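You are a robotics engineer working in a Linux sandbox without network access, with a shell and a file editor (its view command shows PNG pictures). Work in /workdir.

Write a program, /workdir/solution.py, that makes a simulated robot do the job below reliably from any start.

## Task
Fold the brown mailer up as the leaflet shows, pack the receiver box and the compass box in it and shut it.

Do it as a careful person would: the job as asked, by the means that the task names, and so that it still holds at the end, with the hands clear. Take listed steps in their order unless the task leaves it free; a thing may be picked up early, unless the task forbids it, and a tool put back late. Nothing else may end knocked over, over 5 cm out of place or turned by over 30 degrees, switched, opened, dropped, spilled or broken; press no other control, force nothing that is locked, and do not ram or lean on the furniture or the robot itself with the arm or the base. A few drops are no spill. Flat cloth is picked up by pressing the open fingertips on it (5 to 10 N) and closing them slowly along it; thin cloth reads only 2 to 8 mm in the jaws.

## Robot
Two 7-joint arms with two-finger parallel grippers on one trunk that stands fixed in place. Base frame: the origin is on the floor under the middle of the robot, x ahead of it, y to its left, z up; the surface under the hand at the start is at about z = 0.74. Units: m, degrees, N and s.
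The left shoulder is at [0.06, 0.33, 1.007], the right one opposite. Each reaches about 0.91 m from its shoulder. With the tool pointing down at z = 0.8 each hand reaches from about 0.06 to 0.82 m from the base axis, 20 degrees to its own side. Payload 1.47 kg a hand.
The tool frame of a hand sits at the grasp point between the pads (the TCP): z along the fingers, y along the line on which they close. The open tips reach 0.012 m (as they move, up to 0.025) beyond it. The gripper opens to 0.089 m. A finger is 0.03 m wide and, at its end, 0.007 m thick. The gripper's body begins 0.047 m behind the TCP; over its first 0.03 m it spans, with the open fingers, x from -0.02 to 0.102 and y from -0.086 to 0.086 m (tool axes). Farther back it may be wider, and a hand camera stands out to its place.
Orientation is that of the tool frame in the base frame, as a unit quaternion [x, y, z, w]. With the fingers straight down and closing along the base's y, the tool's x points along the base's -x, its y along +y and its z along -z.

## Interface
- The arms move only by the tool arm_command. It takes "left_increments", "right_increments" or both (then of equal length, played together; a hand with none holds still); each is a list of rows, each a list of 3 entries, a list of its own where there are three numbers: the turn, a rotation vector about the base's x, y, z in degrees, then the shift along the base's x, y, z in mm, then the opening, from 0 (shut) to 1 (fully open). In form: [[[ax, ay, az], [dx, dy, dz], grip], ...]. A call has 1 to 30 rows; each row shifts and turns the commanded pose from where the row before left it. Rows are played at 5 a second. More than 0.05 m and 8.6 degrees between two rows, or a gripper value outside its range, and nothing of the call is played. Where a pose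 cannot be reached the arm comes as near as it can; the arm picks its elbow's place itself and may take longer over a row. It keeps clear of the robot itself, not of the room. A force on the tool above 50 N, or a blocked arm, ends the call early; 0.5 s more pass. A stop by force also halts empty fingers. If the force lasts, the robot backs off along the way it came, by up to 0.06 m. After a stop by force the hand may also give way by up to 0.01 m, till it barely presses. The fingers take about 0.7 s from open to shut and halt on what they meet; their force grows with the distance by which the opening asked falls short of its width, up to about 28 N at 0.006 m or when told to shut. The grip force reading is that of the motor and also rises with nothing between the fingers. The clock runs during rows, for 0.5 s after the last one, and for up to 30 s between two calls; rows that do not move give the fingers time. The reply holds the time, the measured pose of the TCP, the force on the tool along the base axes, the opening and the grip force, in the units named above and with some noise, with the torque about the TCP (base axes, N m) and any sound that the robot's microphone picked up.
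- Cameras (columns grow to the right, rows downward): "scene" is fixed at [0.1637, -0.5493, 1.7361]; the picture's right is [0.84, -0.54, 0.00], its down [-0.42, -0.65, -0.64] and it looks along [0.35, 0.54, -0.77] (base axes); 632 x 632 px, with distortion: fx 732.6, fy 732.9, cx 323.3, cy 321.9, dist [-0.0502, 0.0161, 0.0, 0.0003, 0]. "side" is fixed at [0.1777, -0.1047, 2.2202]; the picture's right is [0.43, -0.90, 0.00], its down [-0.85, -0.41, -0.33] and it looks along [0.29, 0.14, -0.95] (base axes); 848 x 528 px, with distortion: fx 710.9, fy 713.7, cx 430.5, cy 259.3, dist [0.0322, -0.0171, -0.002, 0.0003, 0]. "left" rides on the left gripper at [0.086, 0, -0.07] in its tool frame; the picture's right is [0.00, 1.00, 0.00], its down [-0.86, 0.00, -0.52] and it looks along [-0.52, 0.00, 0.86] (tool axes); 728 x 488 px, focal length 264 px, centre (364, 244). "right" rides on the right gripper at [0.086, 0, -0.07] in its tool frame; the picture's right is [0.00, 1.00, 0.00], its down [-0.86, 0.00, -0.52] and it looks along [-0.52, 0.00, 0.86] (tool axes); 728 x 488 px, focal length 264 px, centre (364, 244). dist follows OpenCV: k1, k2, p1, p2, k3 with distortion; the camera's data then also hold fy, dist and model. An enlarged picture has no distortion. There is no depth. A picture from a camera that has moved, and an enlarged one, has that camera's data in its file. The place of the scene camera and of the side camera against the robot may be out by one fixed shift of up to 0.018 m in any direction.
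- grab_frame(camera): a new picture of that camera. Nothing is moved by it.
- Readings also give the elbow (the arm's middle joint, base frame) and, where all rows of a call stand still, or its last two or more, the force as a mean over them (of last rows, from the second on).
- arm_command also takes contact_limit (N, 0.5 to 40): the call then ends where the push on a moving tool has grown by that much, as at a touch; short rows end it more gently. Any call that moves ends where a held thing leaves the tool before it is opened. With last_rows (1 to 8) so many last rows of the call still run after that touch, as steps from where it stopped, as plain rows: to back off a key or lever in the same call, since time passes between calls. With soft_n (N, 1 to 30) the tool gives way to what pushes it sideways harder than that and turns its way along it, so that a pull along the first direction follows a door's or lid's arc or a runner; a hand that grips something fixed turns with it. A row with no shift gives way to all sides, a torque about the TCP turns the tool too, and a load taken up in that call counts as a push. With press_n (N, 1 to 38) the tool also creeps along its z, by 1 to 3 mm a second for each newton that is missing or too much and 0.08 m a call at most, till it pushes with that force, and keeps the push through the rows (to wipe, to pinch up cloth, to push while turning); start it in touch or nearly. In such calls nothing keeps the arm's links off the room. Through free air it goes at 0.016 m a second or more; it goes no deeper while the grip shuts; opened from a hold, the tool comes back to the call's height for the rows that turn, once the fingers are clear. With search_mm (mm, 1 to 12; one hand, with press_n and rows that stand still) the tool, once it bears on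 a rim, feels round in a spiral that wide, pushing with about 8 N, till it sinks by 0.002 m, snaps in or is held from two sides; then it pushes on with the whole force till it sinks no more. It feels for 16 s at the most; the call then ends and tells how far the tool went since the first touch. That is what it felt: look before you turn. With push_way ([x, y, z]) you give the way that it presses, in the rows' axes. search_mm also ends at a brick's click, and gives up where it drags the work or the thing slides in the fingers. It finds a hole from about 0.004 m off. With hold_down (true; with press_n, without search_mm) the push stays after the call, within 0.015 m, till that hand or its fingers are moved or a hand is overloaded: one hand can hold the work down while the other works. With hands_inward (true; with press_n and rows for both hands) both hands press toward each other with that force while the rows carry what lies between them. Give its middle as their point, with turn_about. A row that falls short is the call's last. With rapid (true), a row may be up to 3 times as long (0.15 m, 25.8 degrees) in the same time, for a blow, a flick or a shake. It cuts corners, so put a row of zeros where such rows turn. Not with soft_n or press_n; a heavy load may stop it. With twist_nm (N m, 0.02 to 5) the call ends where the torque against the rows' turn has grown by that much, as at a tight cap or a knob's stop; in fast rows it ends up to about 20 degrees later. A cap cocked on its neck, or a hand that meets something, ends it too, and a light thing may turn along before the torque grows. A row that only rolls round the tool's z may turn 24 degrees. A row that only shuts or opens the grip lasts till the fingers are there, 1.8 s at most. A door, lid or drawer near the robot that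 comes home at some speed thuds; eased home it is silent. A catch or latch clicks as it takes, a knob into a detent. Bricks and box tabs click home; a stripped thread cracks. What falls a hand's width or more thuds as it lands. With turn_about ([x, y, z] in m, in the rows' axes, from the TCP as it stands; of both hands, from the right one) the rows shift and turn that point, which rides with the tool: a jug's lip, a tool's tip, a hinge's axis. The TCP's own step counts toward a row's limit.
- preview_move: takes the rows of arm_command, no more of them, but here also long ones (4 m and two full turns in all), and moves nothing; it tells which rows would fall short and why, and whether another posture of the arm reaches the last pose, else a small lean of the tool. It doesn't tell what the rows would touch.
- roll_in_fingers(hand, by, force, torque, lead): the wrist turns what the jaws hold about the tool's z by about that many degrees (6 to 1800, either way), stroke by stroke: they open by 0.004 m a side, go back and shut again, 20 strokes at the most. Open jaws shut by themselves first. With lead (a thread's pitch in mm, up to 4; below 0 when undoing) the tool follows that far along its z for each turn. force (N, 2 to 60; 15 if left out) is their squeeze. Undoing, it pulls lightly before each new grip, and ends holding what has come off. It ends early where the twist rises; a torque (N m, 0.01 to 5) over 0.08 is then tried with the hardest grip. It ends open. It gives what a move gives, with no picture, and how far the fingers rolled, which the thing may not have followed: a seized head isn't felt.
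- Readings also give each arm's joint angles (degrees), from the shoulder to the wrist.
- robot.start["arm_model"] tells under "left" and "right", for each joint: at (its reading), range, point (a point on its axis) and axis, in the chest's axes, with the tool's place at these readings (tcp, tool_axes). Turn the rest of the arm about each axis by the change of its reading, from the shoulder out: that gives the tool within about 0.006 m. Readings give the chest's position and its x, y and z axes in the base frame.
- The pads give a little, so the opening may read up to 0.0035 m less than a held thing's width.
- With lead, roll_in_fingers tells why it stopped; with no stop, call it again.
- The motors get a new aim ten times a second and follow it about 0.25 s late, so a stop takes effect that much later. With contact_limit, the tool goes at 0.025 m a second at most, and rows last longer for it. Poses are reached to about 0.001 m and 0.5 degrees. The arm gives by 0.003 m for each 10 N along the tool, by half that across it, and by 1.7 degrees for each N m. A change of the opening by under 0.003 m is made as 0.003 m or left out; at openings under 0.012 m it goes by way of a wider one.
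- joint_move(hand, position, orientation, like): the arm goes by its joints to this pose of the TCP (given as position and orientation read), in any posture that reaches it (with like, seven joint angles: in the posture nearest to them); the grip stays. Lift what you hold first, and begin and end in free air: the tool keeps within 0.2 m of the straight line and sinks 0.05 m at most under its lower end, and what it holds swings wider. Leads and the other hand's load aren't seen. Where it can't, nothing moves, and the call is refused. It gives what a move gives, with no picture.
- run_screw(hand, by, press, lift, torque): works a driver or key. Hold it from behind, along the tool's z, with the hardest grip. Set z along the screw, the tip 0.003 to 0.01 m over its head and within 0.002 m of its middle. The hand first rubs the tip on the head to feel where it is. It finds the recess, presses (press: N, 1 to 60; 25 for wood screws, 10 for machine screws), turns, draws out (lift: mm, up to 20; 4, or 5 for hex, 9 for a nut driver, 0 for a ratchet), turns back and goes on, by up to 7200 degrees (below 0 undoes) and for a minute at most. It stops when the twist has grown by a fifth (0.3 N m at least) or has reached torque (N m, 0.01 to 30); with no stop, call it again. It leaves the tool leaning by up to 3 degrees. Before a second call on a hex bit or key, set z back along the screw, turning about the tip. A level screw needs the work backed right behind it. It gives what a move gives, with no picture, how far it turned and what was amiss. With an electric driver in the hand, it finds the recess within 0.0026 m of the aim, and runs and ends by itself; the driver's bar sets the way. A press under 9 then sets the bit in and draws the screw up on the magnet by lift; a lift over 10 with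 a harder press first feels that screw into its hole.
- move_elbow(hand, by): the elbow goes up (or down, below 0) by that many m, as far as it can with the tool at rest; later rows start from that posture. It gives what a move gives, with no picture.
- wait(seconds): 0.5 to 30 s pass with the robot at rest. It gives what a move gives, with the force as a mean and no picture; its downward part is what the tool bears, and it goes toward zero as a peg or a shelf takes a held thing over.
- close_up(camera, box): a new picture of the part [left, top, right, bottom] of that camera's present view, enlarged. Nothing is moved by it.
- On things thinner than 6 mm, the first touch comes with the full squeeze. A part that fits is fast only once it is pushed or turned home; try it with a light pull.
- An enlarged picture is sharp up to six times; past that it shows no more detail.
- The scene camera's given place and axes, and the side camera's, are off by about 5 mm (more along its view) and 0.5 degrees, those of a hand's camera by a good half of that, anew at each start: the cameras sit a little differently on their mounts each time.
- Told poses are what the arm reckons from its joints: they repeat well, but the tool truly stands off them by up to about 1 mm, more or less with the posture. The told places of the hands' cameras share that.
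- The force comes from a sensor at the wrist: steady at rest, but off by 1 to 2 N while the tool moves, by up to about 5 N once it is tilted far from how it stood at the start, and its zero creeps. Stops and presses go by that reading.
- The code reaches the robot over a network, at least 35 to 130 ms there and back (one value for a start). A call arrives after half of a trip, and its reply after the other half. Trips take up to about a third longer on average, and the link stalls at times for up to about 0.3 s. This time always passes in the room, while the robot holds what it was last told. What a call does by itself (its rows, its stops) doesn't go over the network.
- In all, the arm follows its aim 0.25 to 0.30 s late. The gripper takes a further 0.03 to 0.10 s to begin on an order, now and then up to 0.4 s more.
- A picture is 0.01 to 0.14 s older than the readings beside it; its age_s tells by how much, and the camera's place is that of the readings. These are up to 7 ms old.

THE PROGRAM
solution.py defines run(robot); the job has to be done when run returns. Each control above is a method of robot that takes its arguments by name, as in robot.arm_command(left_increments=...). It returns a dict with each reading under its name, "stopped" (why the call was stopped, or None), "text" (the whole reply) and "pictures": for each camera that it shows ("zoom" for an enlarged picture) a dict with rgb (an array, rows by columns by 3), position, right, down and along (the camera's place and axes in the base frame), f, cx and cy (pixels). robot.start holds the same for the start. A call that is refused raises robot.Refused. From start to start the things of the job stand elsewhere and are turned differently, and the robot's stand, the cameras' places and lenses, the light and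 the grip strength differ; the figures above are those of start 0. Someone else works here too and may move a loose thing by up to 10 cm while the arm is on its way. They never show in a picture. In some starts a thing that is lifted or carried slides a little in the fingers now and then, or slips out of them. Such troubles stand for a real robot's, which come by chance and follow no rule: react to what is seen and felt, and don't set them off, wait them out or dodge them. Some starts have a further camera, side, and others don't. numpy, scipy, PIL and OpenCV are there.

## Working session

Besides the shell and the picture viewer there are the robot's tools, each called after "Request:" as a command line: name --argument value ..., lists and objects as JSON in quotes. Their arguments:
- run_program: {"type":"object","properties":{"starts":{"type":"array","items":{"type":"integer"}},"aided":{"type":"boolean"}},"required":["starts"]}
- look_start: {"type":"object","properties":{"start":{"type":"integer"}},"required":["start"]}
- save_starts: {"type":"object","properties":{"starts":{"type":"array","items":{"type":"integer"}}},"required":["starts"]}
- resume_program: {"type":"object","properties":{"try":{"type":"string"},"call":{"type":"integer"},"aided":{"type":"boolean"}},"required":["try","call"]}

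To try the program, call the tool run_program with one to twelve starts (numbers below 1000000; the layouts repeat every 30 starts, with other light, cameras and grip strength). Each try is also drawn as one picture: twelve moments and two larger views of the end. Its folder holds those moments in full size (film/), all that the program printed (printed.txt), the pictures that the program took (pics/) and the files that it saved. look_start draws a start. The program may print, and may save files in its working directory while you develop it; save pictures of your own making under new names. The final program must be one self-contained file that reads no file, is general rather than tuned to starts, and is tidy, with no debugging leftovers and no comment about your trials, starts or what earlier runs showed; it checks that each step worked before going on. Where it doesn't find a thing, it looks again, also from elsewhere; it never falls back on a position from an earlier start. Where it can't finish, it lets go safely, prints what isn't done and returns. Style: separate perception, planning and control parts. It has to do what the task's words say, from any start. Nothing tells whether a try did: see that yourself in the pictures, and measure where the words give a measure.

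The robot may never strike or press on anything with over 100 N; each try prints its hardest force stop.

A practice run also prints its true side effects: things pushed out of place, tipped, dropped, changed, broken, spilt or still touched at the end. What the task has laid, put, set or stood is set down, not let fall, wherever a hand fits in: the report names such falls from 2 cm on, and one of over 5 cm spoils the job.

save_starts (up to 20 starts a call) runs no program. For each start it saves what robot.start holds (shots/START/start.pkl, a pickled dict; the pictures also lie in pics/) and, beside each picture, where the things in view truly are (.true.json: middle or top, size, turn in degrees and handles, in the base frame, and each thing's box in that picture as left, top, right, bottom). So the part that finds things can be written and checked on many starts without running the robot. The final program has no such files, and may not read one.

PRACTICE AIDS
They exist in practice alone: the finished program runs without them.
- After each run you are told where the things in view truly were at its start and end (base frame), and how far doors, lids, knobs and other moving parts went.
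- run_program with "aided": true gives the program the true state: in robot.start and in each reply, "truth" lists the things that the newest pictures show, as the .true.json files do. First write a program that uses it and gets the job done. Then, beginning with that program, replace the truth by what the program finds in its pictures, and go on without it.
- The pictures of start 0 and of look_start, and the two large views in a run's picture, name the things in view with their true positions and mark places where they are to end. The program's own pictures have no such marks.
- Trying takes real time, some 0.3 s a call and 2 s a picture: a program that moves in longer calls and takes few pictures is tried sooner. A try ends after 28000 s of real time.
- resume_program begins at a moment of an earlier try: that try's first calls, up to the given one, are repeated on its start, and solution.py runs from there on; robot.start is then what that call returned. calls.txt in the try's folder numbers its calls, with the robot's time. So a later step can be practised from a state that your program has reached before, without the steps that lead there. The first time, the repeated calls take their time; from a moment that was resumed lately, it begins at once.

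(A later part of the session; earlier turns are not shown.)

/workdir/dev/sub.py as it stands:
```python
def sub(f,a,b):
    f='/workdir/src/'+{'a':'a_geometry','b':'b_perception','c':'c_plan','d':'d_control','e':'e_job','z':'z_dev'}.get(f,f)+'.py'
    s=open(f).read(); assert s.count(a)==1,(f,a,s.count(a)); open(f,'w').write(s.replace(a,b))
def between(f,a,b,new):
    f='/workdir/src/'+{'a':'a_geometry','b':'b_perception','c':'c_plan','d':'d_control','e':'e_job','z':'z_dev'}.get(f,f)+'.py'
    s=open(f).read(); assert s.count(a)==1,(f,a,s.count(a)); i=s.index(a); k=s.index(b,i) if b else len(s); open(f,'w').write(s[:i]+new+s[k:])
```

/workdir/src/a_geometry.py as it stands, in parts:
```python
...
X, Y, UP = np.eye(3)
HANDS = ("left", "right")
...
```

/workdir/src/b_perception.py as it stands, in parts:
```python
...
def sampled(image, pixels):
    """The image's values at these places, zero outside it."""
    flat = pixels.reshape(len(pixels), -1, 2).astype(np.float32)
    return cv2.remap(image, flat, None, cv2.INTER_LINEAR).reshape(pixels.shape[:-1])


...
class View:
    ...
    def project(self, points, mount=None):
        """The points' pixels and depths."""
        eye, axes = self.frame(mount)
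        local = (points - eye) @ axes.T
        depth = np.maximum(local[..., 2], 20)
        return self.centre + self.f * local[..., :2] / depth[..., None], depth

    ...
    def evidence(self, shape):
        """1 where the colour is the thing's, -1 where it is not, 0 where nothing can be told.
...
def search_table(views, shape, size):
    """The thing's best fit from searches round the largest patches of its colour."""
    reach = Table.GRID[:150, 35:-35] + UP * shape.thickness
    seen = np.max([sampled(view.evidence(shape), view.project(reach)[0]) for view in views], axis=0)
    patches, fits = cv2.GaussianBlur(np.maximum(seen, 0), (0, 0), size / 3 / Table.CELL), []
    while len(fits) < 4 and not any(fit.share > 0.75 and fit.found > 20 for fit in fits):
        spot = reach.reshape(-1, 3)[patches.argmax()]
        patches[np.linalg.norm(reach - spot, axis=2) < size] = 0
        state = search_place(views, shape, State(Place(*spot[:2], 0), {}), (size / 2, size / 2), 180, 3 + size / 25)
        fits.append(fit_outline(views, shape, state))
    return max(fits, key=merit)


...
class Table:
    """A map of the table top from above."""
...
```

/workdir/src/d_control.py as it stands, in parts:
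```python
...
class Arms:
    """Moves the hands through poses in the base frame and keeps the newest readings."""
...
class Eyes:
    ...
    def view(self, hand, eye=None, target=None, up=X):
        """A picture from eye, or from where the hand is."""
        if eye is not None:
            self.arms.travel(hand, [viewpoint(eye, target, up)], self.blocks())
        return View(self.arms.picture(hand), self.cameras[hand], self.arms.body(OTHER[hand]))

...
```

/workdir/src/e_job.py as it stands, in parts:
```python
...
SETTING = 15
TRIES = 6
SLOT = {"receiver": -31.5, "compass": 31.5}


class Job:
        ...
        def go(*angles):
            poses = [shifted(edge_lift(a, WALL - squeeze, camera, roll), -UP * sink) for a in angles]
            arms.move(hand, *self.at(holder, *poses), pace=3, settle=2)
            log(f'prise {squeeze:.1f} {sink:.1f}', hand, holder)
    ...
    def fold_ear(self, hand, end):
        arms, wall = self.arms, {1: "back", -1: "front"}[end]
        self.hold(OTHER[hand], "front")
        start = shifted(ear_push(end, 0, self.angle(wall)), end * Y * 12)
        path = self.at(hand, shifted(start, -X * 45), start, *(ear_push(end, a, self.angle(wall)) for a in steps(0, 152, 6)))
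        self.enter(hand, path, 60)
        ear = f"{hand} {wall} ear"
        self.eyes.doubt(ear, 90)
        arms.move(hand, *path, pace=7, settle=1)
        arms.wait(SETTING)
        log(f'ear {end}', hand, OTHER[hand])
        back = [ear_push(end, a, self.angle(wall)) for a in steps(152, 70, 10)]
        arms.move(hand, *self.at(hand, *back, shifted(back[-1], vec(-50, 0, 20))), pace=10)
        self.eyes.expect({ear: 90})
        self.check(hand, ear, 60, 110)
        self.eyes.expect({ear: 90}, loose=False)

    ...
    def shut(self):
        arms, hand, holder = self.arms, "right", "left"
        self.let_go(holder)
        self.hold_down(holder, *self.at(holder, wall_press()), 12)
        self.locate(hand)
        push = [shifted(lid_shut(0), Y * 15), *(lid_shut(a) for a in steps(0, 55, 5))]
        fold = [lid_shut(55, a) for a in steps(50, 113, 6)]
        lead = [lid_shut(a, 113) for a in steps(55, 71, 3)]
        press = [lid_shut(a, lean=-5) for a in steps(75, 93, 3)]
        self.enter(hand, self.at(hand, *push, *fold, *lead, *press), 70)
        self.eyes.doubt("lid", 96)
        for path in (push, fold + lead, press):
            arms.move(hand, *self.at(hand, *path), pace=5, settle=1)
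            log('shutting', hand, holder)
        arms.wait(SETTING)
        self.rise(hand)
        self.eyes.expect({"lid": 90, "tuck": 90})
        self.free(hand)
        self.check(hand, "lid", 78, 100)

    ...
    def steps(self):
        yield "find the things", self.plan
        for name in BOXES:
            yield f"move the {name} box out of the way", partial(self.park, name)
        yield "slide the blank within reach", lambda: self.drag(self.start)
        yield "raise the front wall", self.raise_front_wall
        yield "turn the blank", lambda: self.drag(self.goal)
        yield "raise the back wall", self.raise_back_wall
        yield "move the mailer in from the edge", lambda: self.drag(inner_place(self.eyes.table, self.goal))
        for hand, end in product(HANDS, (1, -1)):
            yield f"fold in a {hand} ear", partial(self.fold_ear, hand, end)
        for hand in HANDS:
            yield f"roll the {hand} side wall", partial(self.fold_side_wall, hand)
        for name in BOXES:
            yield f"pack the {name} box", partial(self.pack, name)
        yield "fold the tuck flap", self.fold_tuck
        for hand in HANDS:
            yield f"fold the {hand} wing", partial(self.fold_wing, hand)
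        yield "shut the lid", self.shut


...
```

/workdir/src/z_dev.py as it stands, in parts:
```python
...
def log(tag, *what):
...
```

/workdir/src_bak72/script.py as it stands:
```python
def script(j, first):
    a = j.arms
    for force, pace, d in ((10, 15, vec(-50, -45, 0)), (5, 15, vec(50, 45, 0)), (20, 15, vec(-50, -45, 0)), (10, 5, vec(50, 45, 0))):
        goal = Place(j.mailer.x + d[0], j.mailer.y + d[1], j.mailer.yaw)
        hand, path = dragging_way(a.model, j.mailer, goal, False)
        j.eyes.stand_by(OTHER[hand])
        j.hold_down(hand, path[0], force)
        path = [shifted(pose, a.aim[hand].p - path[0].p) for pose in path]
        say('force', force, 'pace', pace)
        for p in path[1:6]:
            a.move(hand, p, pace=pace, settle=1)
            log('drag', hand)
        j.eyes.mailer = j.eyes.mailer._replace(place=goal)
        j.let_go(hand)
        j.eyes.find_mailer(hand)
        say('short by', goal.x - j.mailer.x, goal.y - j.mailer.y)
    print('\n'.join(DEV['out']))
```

View /tmp/o.png

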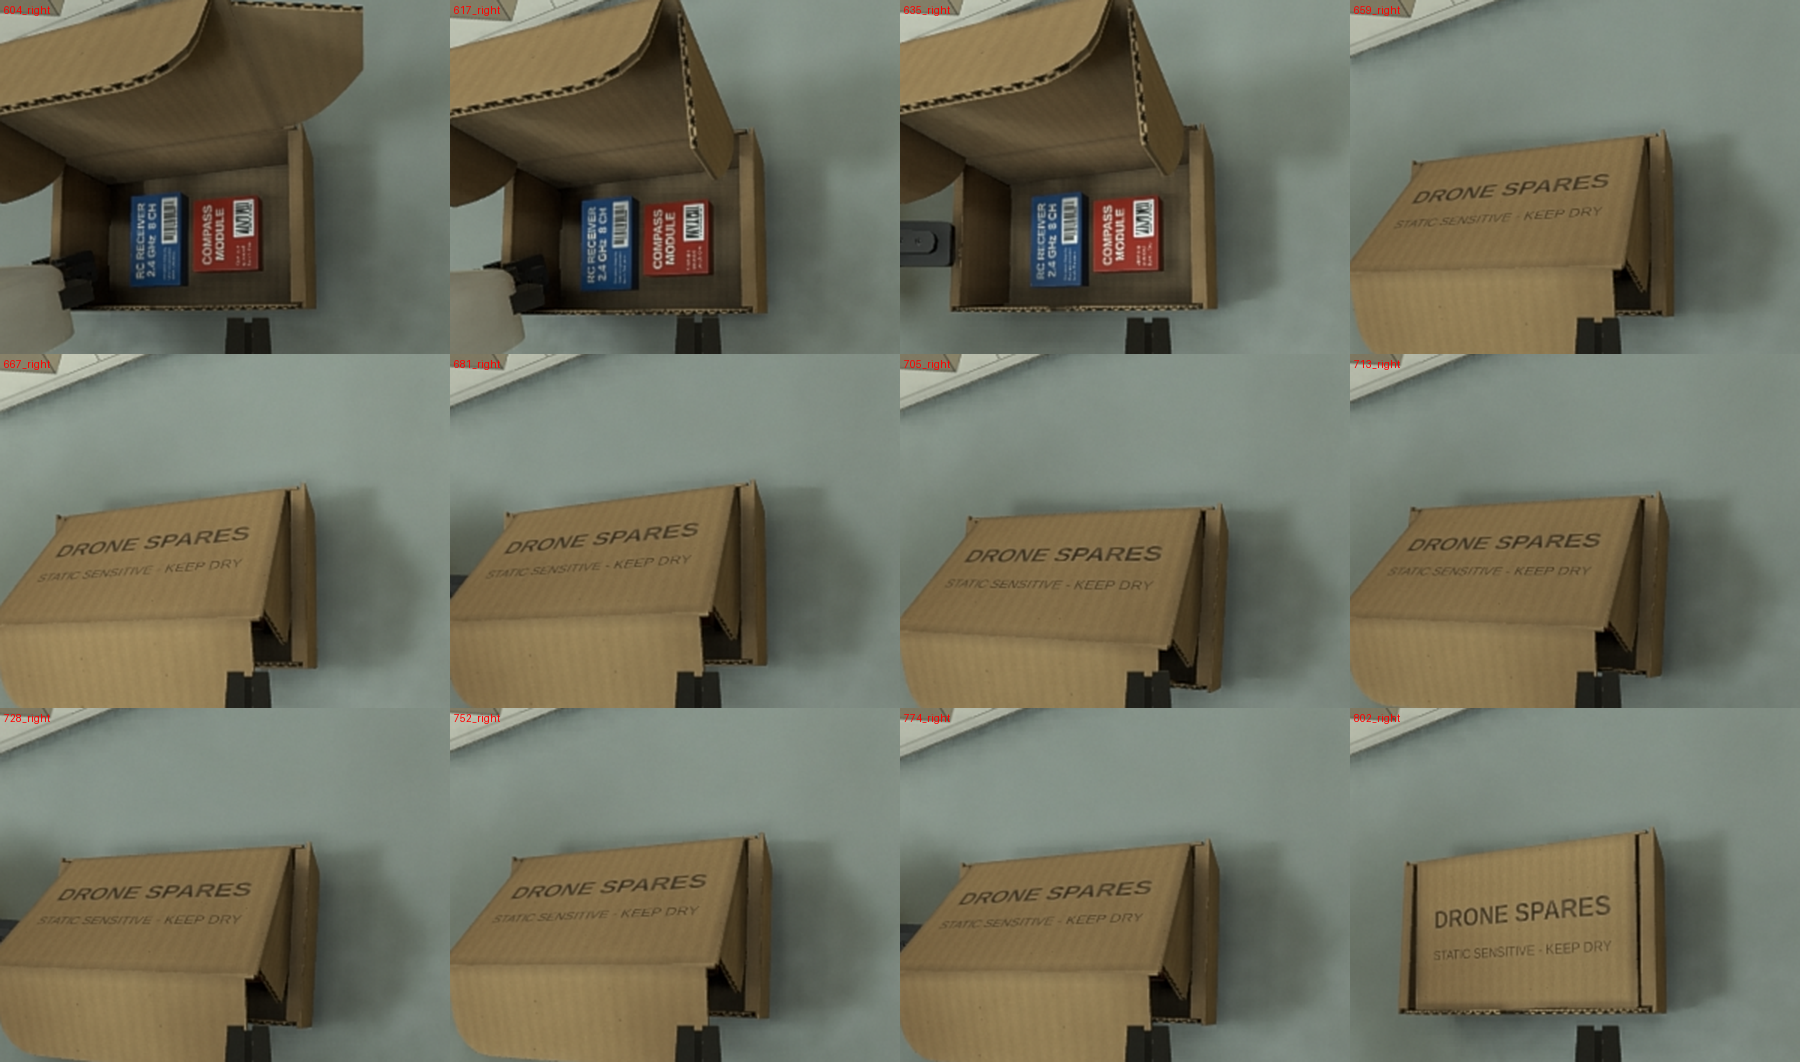

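```bash
cd /workdir && cat src/z_dev.py b.sh src/script.py; cat src/a_geometry.py | head -60; grep -n grab_frame runs/077_start103/calls.txt | tail -16; head -3 runs/077_start103/calls.txt
```

```text
from PIL import Image
import pickle, time, sys
np.set_printoptions(precision=1, suppress=True, linewidth=200, legacy='1.25')
DEV = dict(T={}, shots=[], n=0, out=[])
def say(*a): DEV['out'].append(' '.join(str(x) for x in a))
def tell(*a): say(*a); print(*a)
def _take(r):
    for t in r.get('truth') or []:
        o = DEV['T'].get(t['name'])
        if o and t['name'].endswith('box') and np.linalg.norm(np.subtract(o['centre'], t['centre'])) > .006 and not t['name'][:-4] in DEV['job'].holding.values(): say(f"   MOVED [{DEV['n']}]", t['name'], o['centre'], t['centre'], t['yaw'])
    for t in r.get('truth') or []: DEV['T'][t['name'].replace('brown mailer ', '')] = dict(t, n=DEV['n'])
_call = Arms.call
def _call2(self, name, **k):
    _call(self, name, **k); r = self.reading; DEV['n'] += 1; _take(r)
    for l in r['text'].split('\n'):
        if 'heard' in l: say(f"   SOUND [{DEV['n']}]", l)
    if r['stopped']: say(f"   STOPPED [{DEV['n']}]", r['stopped'][:110])
    if 'out of reach' in r['text']: say(f"   REACH [{DEV['n']}]", [l for l in r['text'].split('\n') if 'out of reach' in l][0][:200])
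Arms.call = _call2
_picture = Arms.picture
def _picture2(self, hand):
    p = _picture(self, hand); DEV['n'] += 1; DEV['pic'] = p; return p
Arms.picture = _picture2
def short(n): return ''.join(w[0] for w in n.split()).upper() if ' ' in n else n
def truths(): return ' '.join(f"{short(n)}={t['now']:.0f}{'' if t.get('n',0)>=DEV['n']-2 else '?'}" for n, t in sorted(DEV['T'].items()) if 'now' in t and abs(t['now']) > 1.5)
def log(tag, *what):
    j = DEV['job']; a = j.arms; T = DEV['T']; o = f"[{DEV['n']} t{a.reading['time']:.0f}] {tag}"
    if what and isinstance(what[0], Fit):
        for f in what:
            if not isinstance(f, Fit): continue
            p = f.state.place; o += f" | {p.x:.1f} {p.y:.1f} {p.yaw:.1f} n{f.found} s{f.share:.2f}"
        f = what[0]; p = f.state.place; m = T.get('brown mailer' if tag in ('look', 'seek blank', 'calibrated') else tag.replace('seek ', '').replace(' box', '') + ' box')
        if m: o += f" err {p.local(np.array(m['centre']) * 1000)[:2]} {wrap(m['yaw'] - p.yaw, 180):.1f}"
        if tag == 'look':
            o += f" {what[1]} " + ' '.join(f"{short(n)}={v:.0f}" for n, v in f.state.angles.items() if n in j.eyes.loose or v != j.eyes.mailer.angles.get(n)) + ' || ' + truths()
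            v = what[2][0]; im = DEV['pic']['rgb'].copy(); _, _, px, nr = v.contour(MAILER, f.state)
            if len(px):
                w, fo, t = find_edges(v.evidence(MAILER), px, nr, 3)
                for q, ff, tt, ww in zip(px, fo, t, w): cv2.circle(im, tuple(np.int32(q * 8)), 8, (0, 255, 0) if ff and abs(ww) < 1.5 else (255, 0, 0) if tt else (0, 0, 255), -1, shift=3)
            Image.fromarray(im).save(f"look{DEV['n']:03d}.jpg", quality=90)
        say(o); return
    if tag.startswith('inside'): return say(o, *what, *(f"| {n[0]} {j.mailer.local(np.array(T[n + ' box']['centre']) * 1000)} y{T[n + ' box']['yaw'] - j.mailer.yaw:.0f} t{T[n + ' box'].get('tilt')}" for n in BOXES if n + ' box' in T))
    if not j.eyes.mailer or not what: return say(o)
    R = j.mailer.R
    for h in what:
        p = a.pose(h)
        o += f" |{h[0]} e{(p.p - a.aim[h].p) @ R} F{a.force(h) @ R} g{p.gap:.1f}/{a.aim[h].gap:.0f}"
    m = T.get('brown mailer')
    say(o, '|', truths(), *(('| off', j.mailer.local(np.array(m['centre']) * 1000), f"{m['yaw'] - j.mailer.yaw:.0f} tilt {m['tilt']}") if m else ()))
def snapshot(j, i):
    e = j.eyes; pl = lambda p: p and (p.x, p.y, p.yaw, p.height)
    d = dict(step=i, n=DEV['n'], cams={h: (c.mount, c.table) for h, c in e.cameras.items()}, table=e.table and e.table.__dict__, mailer=e.mailer and (pl(e.mailer.place), e.mailer.angles), loose=e.loose, unsure=e.unsure,
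             boxes={n: pl(p) for n, p in e.boxes.items()}, goal=pl(j.goal), holding=dict(j.holding), aim={h: tuple(j.arms.aim[h]) for h in HANDS}, zero=j.arms.zero, trail={h: [tuple(p) for p in t] for h, t in j.arms.trail.items()}, T=DEV['T'],
             site=pl(j.site), start=pl(j.start), extra={k: v for k, v in j.__dict__.items() if k not in ('arms', 'eyes', 'goal', 'holding', 'site', 'start')})
    pickle.dump(d, open(f'step{i:02d}.pkl', 'wb'))
def restore(j, d):
    e = j.eyes; DEV['n'] = d['n']; DEV['T'] = d['T']
    for h, (m, t) in d['cams'].items(): e.cameras[h].mount, e.cameras[h].table = m, t
    e.table = Table.__new__(Table); e.table.__dict__ = d['table']; e.mailer = State(Place(*d['mailer'][0]), d['mailer'][1]); e.loose = d['loose']; e.unsure = d.get('unsure', {})
    e.boxes = {n: Place(*p) for n, p in d['boxes'].items()}; j.goal = Place(*d['goal']); j.holding = d['holding']; j.arms.aim = {h: Pose(*p) for h, p in d['aim'].items()}; j.arms.zero = d['zero']
    j.site = d.get('site') and Place(*d['site']); j.start = d.get('start') and Place(*d['start']); j.__dict__.update(d['extra']); j.arms.trail = {h: [Pose(*p) for p in t] for h, t in d.get('trail', dict(left=[], right=[])).items()}
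def run(robot):
    for t in robot.start.get('truth') or []: DEV['T'][t['name'].replace('brown mailer ', '')] = t
    j = DEV['job'] = Job(robot); t0 = time.time(); first = 0
    if SAVED:
        import base64, zlib; d = pickle.loads(zlib.decompress(base64.b64decode(SAVED))); restore(j, d); first = d['step']
    try:
        script(j, first)
    except Trouble as e:
        tell(f"TROUBLE [{DEV['n']}]", e); log('end', 'left', 'right')
    finally:
        print(f"real {time.time() - t0:.0f} s, cpu {time.process_time():.0f}")
        open('log.txt', 'w').write('\n'.join(DEV['out']) + '\n')
def go(j, first=0, last=99):
    for i, (what, step) in enumerate(j.steps()):
        if first <= i <= last:
            snapshot(j, i); say(f"== {i} {what} [{DEV['n']}]")
            if not j.attempt(what, step): j.attempt('clear', j.withdraw, False); raise Trouble('gave up')
    if last == 99: j.attempt('clear', j.withdraw, False); tell('DONE', truths())
def script(j, first): go(j, first)
SAVED = None
#!/bin/bash
# builds a development solution.py from src and the script on stdin; with a step file, resumes from it
cd /workdir; cat > src/script.py; cat src/a_geometry.py src/b_*.py src/c_plan.py src/d_control.py src/e_job.py src/z_dev.py src/script.py > solution.py 2>/dev/null
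if [ -n "$1" ]; then python3 - "$1" >> solution.py <<'PY'
import sys,zlib,base64,pickle
b=open(sys.argv[1],'rb').read(); print('SAVED =',repr(base64.b64encode(zlib.compress(b)).decode())); print('call',pickle.loads(b)['n'],file=sys.stderr)
PY
fi
python3 -m py_compile solution.py
def script(j, first):
    hook, failed = Job.hook_tabs, set()
    def hook2(self, hand):
        if hand not in failed:
            failed.add(hand)
            raise Trouble('injected')
        hook(self, hand)
    Job.hook_tabs = hook2
    go(j, 12, 13)
    tell(truths())
"""Folds the brown mailer, packs the receiver box and the compass box, and shuts it.

Lengths are in mm, angles in degrees and forces in N. The mailer's own frame lies on the
table under the middle of its base: x along the long side, y toward the lid, z up.
"""
from collections import namedtuple
from functools import partial
from itertools import chain, product

import cv2
import numpy as np
from scipy.optimize import least_squares
from scipy.spatial.distance import cdist
from scipy.spatial.transform import Rotation

# ======================================================================================
# Geometry
# ======================================================================================

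X, Y, UP = np.eye(3)
HANDS = ("left", "right")
SIDE = {"left": -1, "right": 1}
OUTWARD = {"left": Y, "right": -Y}
OTHER = {"left": "right", "right": "left"}
TABLE = 740.0
JAW = 88.9
CAMERA_PLACE, CAMERA_TILT = np.array([86.0, 0, -70]), 31.2

CARD = 3.0
HALF_LENGTH, HALF_WIDTH = 93.2, 56.5
WALL = 59.0
EAR_X, WING_X = 90.0, 82.0
WALL_TOP, INNER_WALL = 6.8, 55.0
LID = 109.5
LID_CREASE = np.array([0, HALF_WIDTH, CARD / 2 + WALL])

Pose = namedtuple("Pose", "p R gap")


class Trouble(Exception):
    """A step has not worked."""


def sin(a):
    return np.sin(np.radians(a))


def cos(a):
    return np.cos(np.radians(a))


def vec(*v):
    return np.array(v, float)


def unit(v):
    return np.asarray(v, float) / np.linalg.norm(v)


def wrap(a, period=360):
511:511 1174.5 s grab_frame
524:524 1221.4 s grab_frame
535:535 1239.0 s grab_frame
546:546 1262.9 s grab_frame
559:559 1309.7 s grab_frame
576:576 1342.3 s grab_frame
599:599 1411.8 s grab_frame
607:607 1424.6 s grab_frame
621:621 1449.9 s grab_frame
644:644 1519.1 s grab_frame
652:652 1533.9 s grab_frame
666:666 1559.8 s grab_frame
689:689 1633.3 s grab_frame
697:697 1648.4 s grab_frame
711:711 1674.8 s grab_frame
738:738 1753.0 s grab_frame
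1 2.1 s arm_command
2 6.4 s joint_move
3 7.5 s wait
```

```bash
cd /workdir && cp -r src src_bak77 && cat > /tmp/e.py <<'EOF'
exec(open('dev/sub.py').read())
sub('b','''    """The thing's best fit from searches round the largest patches of its colour."""
    reach = Table.GRID[:150, 35:-35] + UP * shape.thickness
    seen = np.max([sampled(view.evidence(shape), view.project(reach)[0]) for view in views], axis=0)
    patches, fits = cv2.GaussianBlur(np.maximum(seen, 0), (0, 0), size / 3 / Table.CELL), []
    while len(fits) < 4 and not any(fit.share > 0.75 and fit.found > 20 for fit in fits):
        spot = reach.reshape(-1, 3)[patches.argmax()]
        patches[np.linalg.norm(reach - spot, axis=2) < size] = 0
''','''    """The thing's best fit from searches round the patches of its colour and size that stand out most."""
    reach = Table.GRID[:150, 35:-35] + UP * shape.thickness
    seen = np.max([sampled(view.evidence(shape), view.project(reach)[0]) for view in views], axis=0).clip(0)
    near, around = (cv2.GaussianBlur(seen, (0, 0), spread / Table.CELL) for spread in (size / 3, size))
    patches, fits = near - around, []
    while len(fits) < 7 and not any(fit.share > 0.6 and fit.found > 40 for fit in fits):
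        spot = reach.reshape(-1, 3)[patches.argmax()]
        patches[np.linalg.norm(reach - spot, axis=2) < size] = -1
''')
sub('e','''            yield f"fold in a {hand} ear", partial(self.fold_ear, hand, end)''','''            yield f"fold in the {hand} {LONG_WALL[end]} ear", partial(self.fold_ear, hand, end)''')
sub('e','''        for hand, end in product(HANDS, (1, -1)):''','''        for hand, end in product(HANDS, LONG_WALL):''')
sub('e','''arms, wall = self.arms, {1: "back", -1: "front"}[end]''','''arms, wall = self.arms, LONG_WALL[end]''')
sub('e','''TRIES = 6
''','''TRIES = 6
LONG_WALL = {1: "back", -1: "front"}
''')
sub('e','''            log('shutting', hand, holder)
''','''            log('shutting', hand, holder)
''')
EOF
python3 /tmp/e.py; ./b.sh </dev/null; diff -r src src_bak77 | head -60
```

```text
diff -r src/b_perception.py src_bak77/b_perception.py
279c279
<     """The thing's best fit from searches round the patches of its colour and size that stand out most."""
---
>     """The thing's best fit from searches round the largest patches of its colour."""
281,284c281,283
<     seen = np.max([sampled(view.evidence(shape), view.project(reach)[0]) for view in views], axis=0).clip(0)
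<     near, around = (cv2.GaussianBlur(seen, (0, 0), spread / Table.CELL) for spread in (size / 3, size))
<     patches, fits = near - around, []
<     while len(fits) < 7 and not any(fit.share > 0.6 and fit.found > 40 for fit in fits):
---
>     seen = np.max([sampled(view.evidence(shape), view.project(reach)[0]) for view in views], axis=0)
>     patches, fits = cv2.GaussianBlur(np.maximum(seen, 0), (0, 0), size / 3 / Table.CELL), []
>     while len(fits) < 4 and not any(fit.share > 0.75 and fit.found > 20 for fit in fits):
286c285
<         patches[np.linalg.norm(reach - spot, axis=2) < size] = -1
---
>         patches[np.linalg.norm(reach - spot, axis=2) < size] = 0
diff -r src/e_job.py src_bak77/e_job.py
9d8
< LONG_WALL = {1: "back", -1: "front"}
331c330
<         arms, wall = self.arms, LONG_WALL[end]
---
>         arms, wall = self.arms, {1: "back", -1: "front"}[end]
526,527c525,526
<         for hand, end in product(HANDS, LONG_WALL):
<             yield f"fold in the {hand} {LONG_WALL[end]} ear", partial(self.fold_ear, hand, end)
---
>         for hand, end in product(HANDS, (1, -1)):
>             yield f"fold in a {hand} ear", partial(self.fold_ear, hand, end)
diff -r src/script.py src_bak77/script.py
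0a1,10
> def script(j, first):
>     hook, failed = Job.hook_tabs, set()
>     def hook2(self, hand):
>         if hand not in failed:
>             failed.add(hand)
>             raise Trouble('injected')
>         hook(self, hand)
>     Job.hook_tabs = hook2
>     go(j, 12, 13)
>     tell(truths())
```

```bash
cd /workdir && sed -i 's/fit.share > 0.6 and fit.found > 40 for fit in fits/fit.share > 0.75 and fit.found > 20 for fit in fits/' src/b_perception.py && cat <<'EOF' | ./b.sh
def script(j, first):
    move = Arms.move
    def move2(self, hand, *poses, **k):
        if DEV.get('fine') and len(poses) > 3 and k.get('pace') == 5:
            for i in range(0, len(poses), 2):
                move(self, hand, *poses[i:i + 2], **k); log(f'  fine {i}', *HANDS)
        else: move(self, hand, *poses, **k)
    go(j, first)
EOF
```

```text
(no output)
```

Request:
run_program --starts '[103,113]' --aided true

```text
start 103: the program ran to its end; ended at 1431 s after 600 calls; force stops 0; side effects: none; picture: runs/078_start103/film.png
truly, at the start (base frame, m): brown mailer middle [0.511, 0.092, 0.741], turned -18.0 degrees; receiver box middle [0.49, 0.423, 0.748], turned 50.0 degrees; brown mailer inside top [0.512, 0.095, 0.743], turned -18.0 degrees; compass box middle [0.567, -0.185, 0.748], turned -139.0 degrees; brown mailer front wall middle [0.484, 0.01, 0.741], turned to 0.0 degrees (shut 90.0, open 0.0); brown mailer right front ear middle [0.594, -0.024, 0.741], turned to -0.0 degrees (shut 90.0, open 0.0); brown mailer left front ear middle [0.375, 0.047, 0.741], turned to -0.0 degrees (shut 90.0, open 0.0); brown mailer left lid wing middle [0.465, 0.287, 0.741], turned to 0.0 degrees (shut 90.0, open 0.0); brown mailer left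 back ear middle [0.428, 0.208, 0.741], turned to 0.0 degrees (shut 90.0, open 0.0); brown mailer lid middle [0.564, 0.254, 0.741], turned to -0.0 degrees (shut 90.0, open 0.0); brown mailer right outer wall middle [0.628, 0.053, 0.741], turned to -0.0 degrees (shut 90.0, open 0.0); brown mailer left outer wall middle [0.394, 0.13, 0.741], turned to -0.0 degrees (shut 90.0, open 0.0); brown mailer tuck flap middle [0.589, 0.33, 0.741], turned to -0.0 degrees (shut 90.0, open 0.0); brown mailer back wall middle [0.537, 0.174, 0.741], turned to -0.0 degrees (shut 90.0, open 0.0); brown mailer right wall top middle [0.659, 0.043, 0.741], turned to 0.0 degrees (shut 90.0, open 0.0); brown mailer left wall top middle [0.362, 0.14, 0.741], turned to -0.0 degrees (shut 90.0, open 0.0)
truly, at the end (base frame, m): brown mailer middle [0.518, -0.003, 0.741], turned -89.0 degrees; receiver box middle [0.517, 0.033, 0.751], turned 1.0 degrees; brown mailer inside top [0.522, -0.003, 0.743], turned -89.0 degrees; compass box middle [0.518, -0.034, 0.751], turned 0.0 degrees; ball bearing middle [0.695, -0.455, 0.763], turned -90.0 degrees; brown mailer right wall top middle [0.519, -0.093, 0.8], turned to 90.6 degrees (shut 90.0, open 0.0); brown mailer left wall top middle [0.516, 0.087, 0.801], turned to 88.3 degrees (shut 90.0, open 0.0); brown mailer right front ear middle [0.487, -0.093, 0.77], turned to 89.5 degrees (shut 90.0, open 0.0); brown mailer right outer wall middle [0.519, -0.096, 0.771], turned to 89.5 degrees (shut 90.0, open 0.0); brown mailer left front ear middle [0.484, 0.087, 0.77], turned to 89.5 degrees (shut 90.0, open 0.0); ball bearing middle [0.695, -0.56, 0.763], turned -90.0 degrees; brown mailer left outer wall middle [0.516, 0.091, 0.771], turned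 to 89.5 degrees (shut 90.0, open 0.0); brown mailer right inner wall middle [0.519, -0.089, 0.771], turned to 88.7 degrees (shut 90.0, open 0.0); brown mailer right lid wing middle [0.519, -0.085, 0.777], turned to 89.0 degrees (shut 90.0, open 0.0); brown mailer left inner wall middle [0.516, 0.084, 0.772], turned to 91.0 degrees (shut 90.0, open 0.0); brown mailer left lid wing middle [0.517, 0.08, 0.777], turned to 89.0 degrees (shut 90.0, open 0.0)
truly, parts that move: brown mailer front wall turns from 90 (shut) to 0 (open) degrees: 0 at the start, 0 to 144.4 on the way, 89.3 at the end; brown mailer right front ear turns from 90 (shut) to 0 (open) degrees: -0 at the start, -22.4 to 150.1 on the way, 89.5 at the end; brown mailer left front ear turns from 90 (shut) to 0 (open) degrees: -0 at the start, -22.4 to 150.6 on the way, 89.5 at the end; brown mailer left lid wing turns from 90 (shut) to 0 (open) degrees: 0 at the start, -23 to 146.8 on the way, 89 at the end; brown mailer left back ear turns from 90 (shut) to 0 (open) degrees: 0 at the start, -13.9 to 151.3 on the way, 89.5 at the end; brown mailer lid turns from 90 (shut) to 0 (open) degrees: -0 at the start, -2.2 to 91.2 on the way, 91.2 at the end; brown mailer right outer wall turns from 90 (shut) to 0 (open) degrees: -0 at the start, -0 to 90.4 on the way, 89.5 at the end; brown mailer left outer wall turns from 90 (shut) to 0 (open) degrees: -0 at the start, -0 to 93.6 on the way, 89.5 at the end
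DONE BW=91 FW=89 LBE=90 LFE=90 LIW=91 LLW=89 LOW=90 LWT=88 lid=91 RBE=90 RFE=90 RIW=89 RLW=89 ROW=90 RWT=91 TF=88
real 2023 s, cpu 83

start 113: the program ran to its end; ended at 1517 s after 658 calls; force stops 0; side effects: none; picture: runs/078_start113/film.png
truly, at the start (base frame, m): brown mailer middle [0.581, -0.112, 0.741], turned -16.0 degrees; receiver box middle [0.606, 0.23, 0.748], turned -83.0 degrees; brown mailer inside top [0.582, -0.108, 0.743], turned -16.0 degrees; compass box middle [0.655, -0.371, 0.748], turned -64.0 degrees; brown mailer left lid wing middle [0.527, 0.081, 0.741], turned to 0.0 degrees (shut 90.0, open 0.0); brown mailer left back ear middle [0.493, 0.0, 0.741], turned to 0.0 degrees (shut 90.0, open 0.0); brown mailer left inner wall middle [0.4, -0.061, 0.741], turned to -0.0 degrees (shut 90.0, open 0.0); brown mailer left wall top middle [0.431, -0.07, 0.741], turned to -0.0 degrees (shut 90.0, open 0.0); brown mailer lid middle [0.627, 0.052, 0.741], turned to -0.0 degrees (shut 90.0, open 0.0); brown mailer left outer wall middle [0.463, -0.079, 0.741], turned to -0.0 degrees (shut 90.0, open 0.0); brown mailer tuck flap middle [0.649, 0.13, 0.741], turned to -0.0 degrees (shut 90.0, open 0.0); brown mailer back wall middle [0.604, -0.029, 0.741], turned to -0.0 degrees (shut 90.0, open 0.0); brown mailer left front ear middle [0.448, -0.163, 0.741], turned to -0.0 degrees (shut 90.0, open 0.0); brown mailer right lid wing middle [0.727, 0.025, 0.741], turned to 0.0 degrees (shut 90.0, open 0.0); brown mailer right back ear middle [0.715, -0.061, 0.741], turned to 0.0 degrees (shut 90.0, open 0.0); brown mailer front wall middle [0.558, -0.195, 0.741], turned to 0.0 degrees (shut 90.0, open 0.0)
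truly, at the end (base frame, m): brown mailer middle [0.531, -0.005, 0.741], turned -90.0 degrees; receiver box middle [0.53, 0.029, 0.751], turned 179.0 degrees; brown mailer inside top [0.535, -0.005, 0.743], turned -90.0 degrees; compass box middle [0.531, -0.037, 0.751], turned -1.0 degrees; brown mailer right wall top middle [0.531, -0.095, 0.801], turned to 88.5 degrees (shut 90.0, open 0.0); brown mailer left wall top middle [0.531, 0.085, 0.801], turned to 89.0 degrees (shut 90.0, open 0.0); brown mailer right front ear middle [0.499, -0.095, 0.77], turned to 89.5 degrees (shut 90.0, open 0.0); brown mailer right outer wall middle [0.531, -0.099, 0.771], turned to 89.5 degrees (shut 90.0, open 0.0); brown mailer left front ear middle [0.499, 0.085, 0.77], turned to 89.5 degrees (shut 90.0, open 0.0); brown mailer right inner wall middle [0.531, -0.092, 0.772], turned to 90.8 degrees (shut 90.0, open 0.0); brown mailer right lid wing middle [0.531, -0.088, 0.777], turned to 89.0 degrees (shut 90.0, open 0.0); brown mailer left outer wall middle [0.531, 0.088, 0.771], turned to 89.5 degrees (shut 90.0, open 0.0); brown mailer right back ear middle [0.562, -0.095, 0.769], turned to 89.5 degrees (shut 90.0, open 0.0); brown mailer left inner wall middle [0.531, 0.081, 0.772], turned to 90.3 degrees (shut 90.0, open 0.0); brown mailer left lid wing middle [0.532, 0.077, 0.777], turned to 89.0 degrees (shut 90.0, open 0.0); brown mailer left back ear middle [0.562, 0.085, 0.769], turned to 89.5 degrees (shut 90.0, open 0.0)
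truly, parts that move: brown mailer left lid wing turns from 90 (shut) to 0 (open) degrees: 0 at the start, -21.9 to 143.4 on the way, 89 at the end; brown mailer left back ear turns from 90 (shut) to 0 (open) degrees: 0 at the start, -12.9 to 149.8 on the way, 89.5 at the end; brown mailer left inner wall turns from 90 (shut) to 0 (open) degrees: -0 at the start, -0 to 109.4 on the way, 90.3 at the end; brown mailer left wall top turns from 90 (shut) to 0 (open) degrees: -0 at the start, -0 to 98.9 on the way, 89 at the end; brown mailer lid turns from 90 (shut) to 0 (open) degrees: -0 at the start, -2.7 to 91.2 on the way, 91.2 at the end; brown mailer left outer wall turns from 90 (shut) to 0 (open) degrees: -0 at the start, -0 to 93.5 on the way, 89.5 at the end; brown mailer tuck flap turns from 90 (shut) to 0 (open) degrees: -0 at the start, -0.4 to 108.9 on the way, 88.3 at the end; brown mailer back wall turns from 90 (shut) to 0 (open) degrees: -0 at the start, -0 to 142.3 on the way, 91.2 at the end
Trying to fold in the left front ear: the left front ear stands at 48 degrees.
DONE BW=91 FW=89 LBE=90 LFE=90 LIW=90 LLW=89 LOW=90 LWT=89 lid=91 RBE=90 RFE=90 RIW=91 RLW=89 ROW=90 RWT=88 TF=88
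real 2287 s, cpu 96
```

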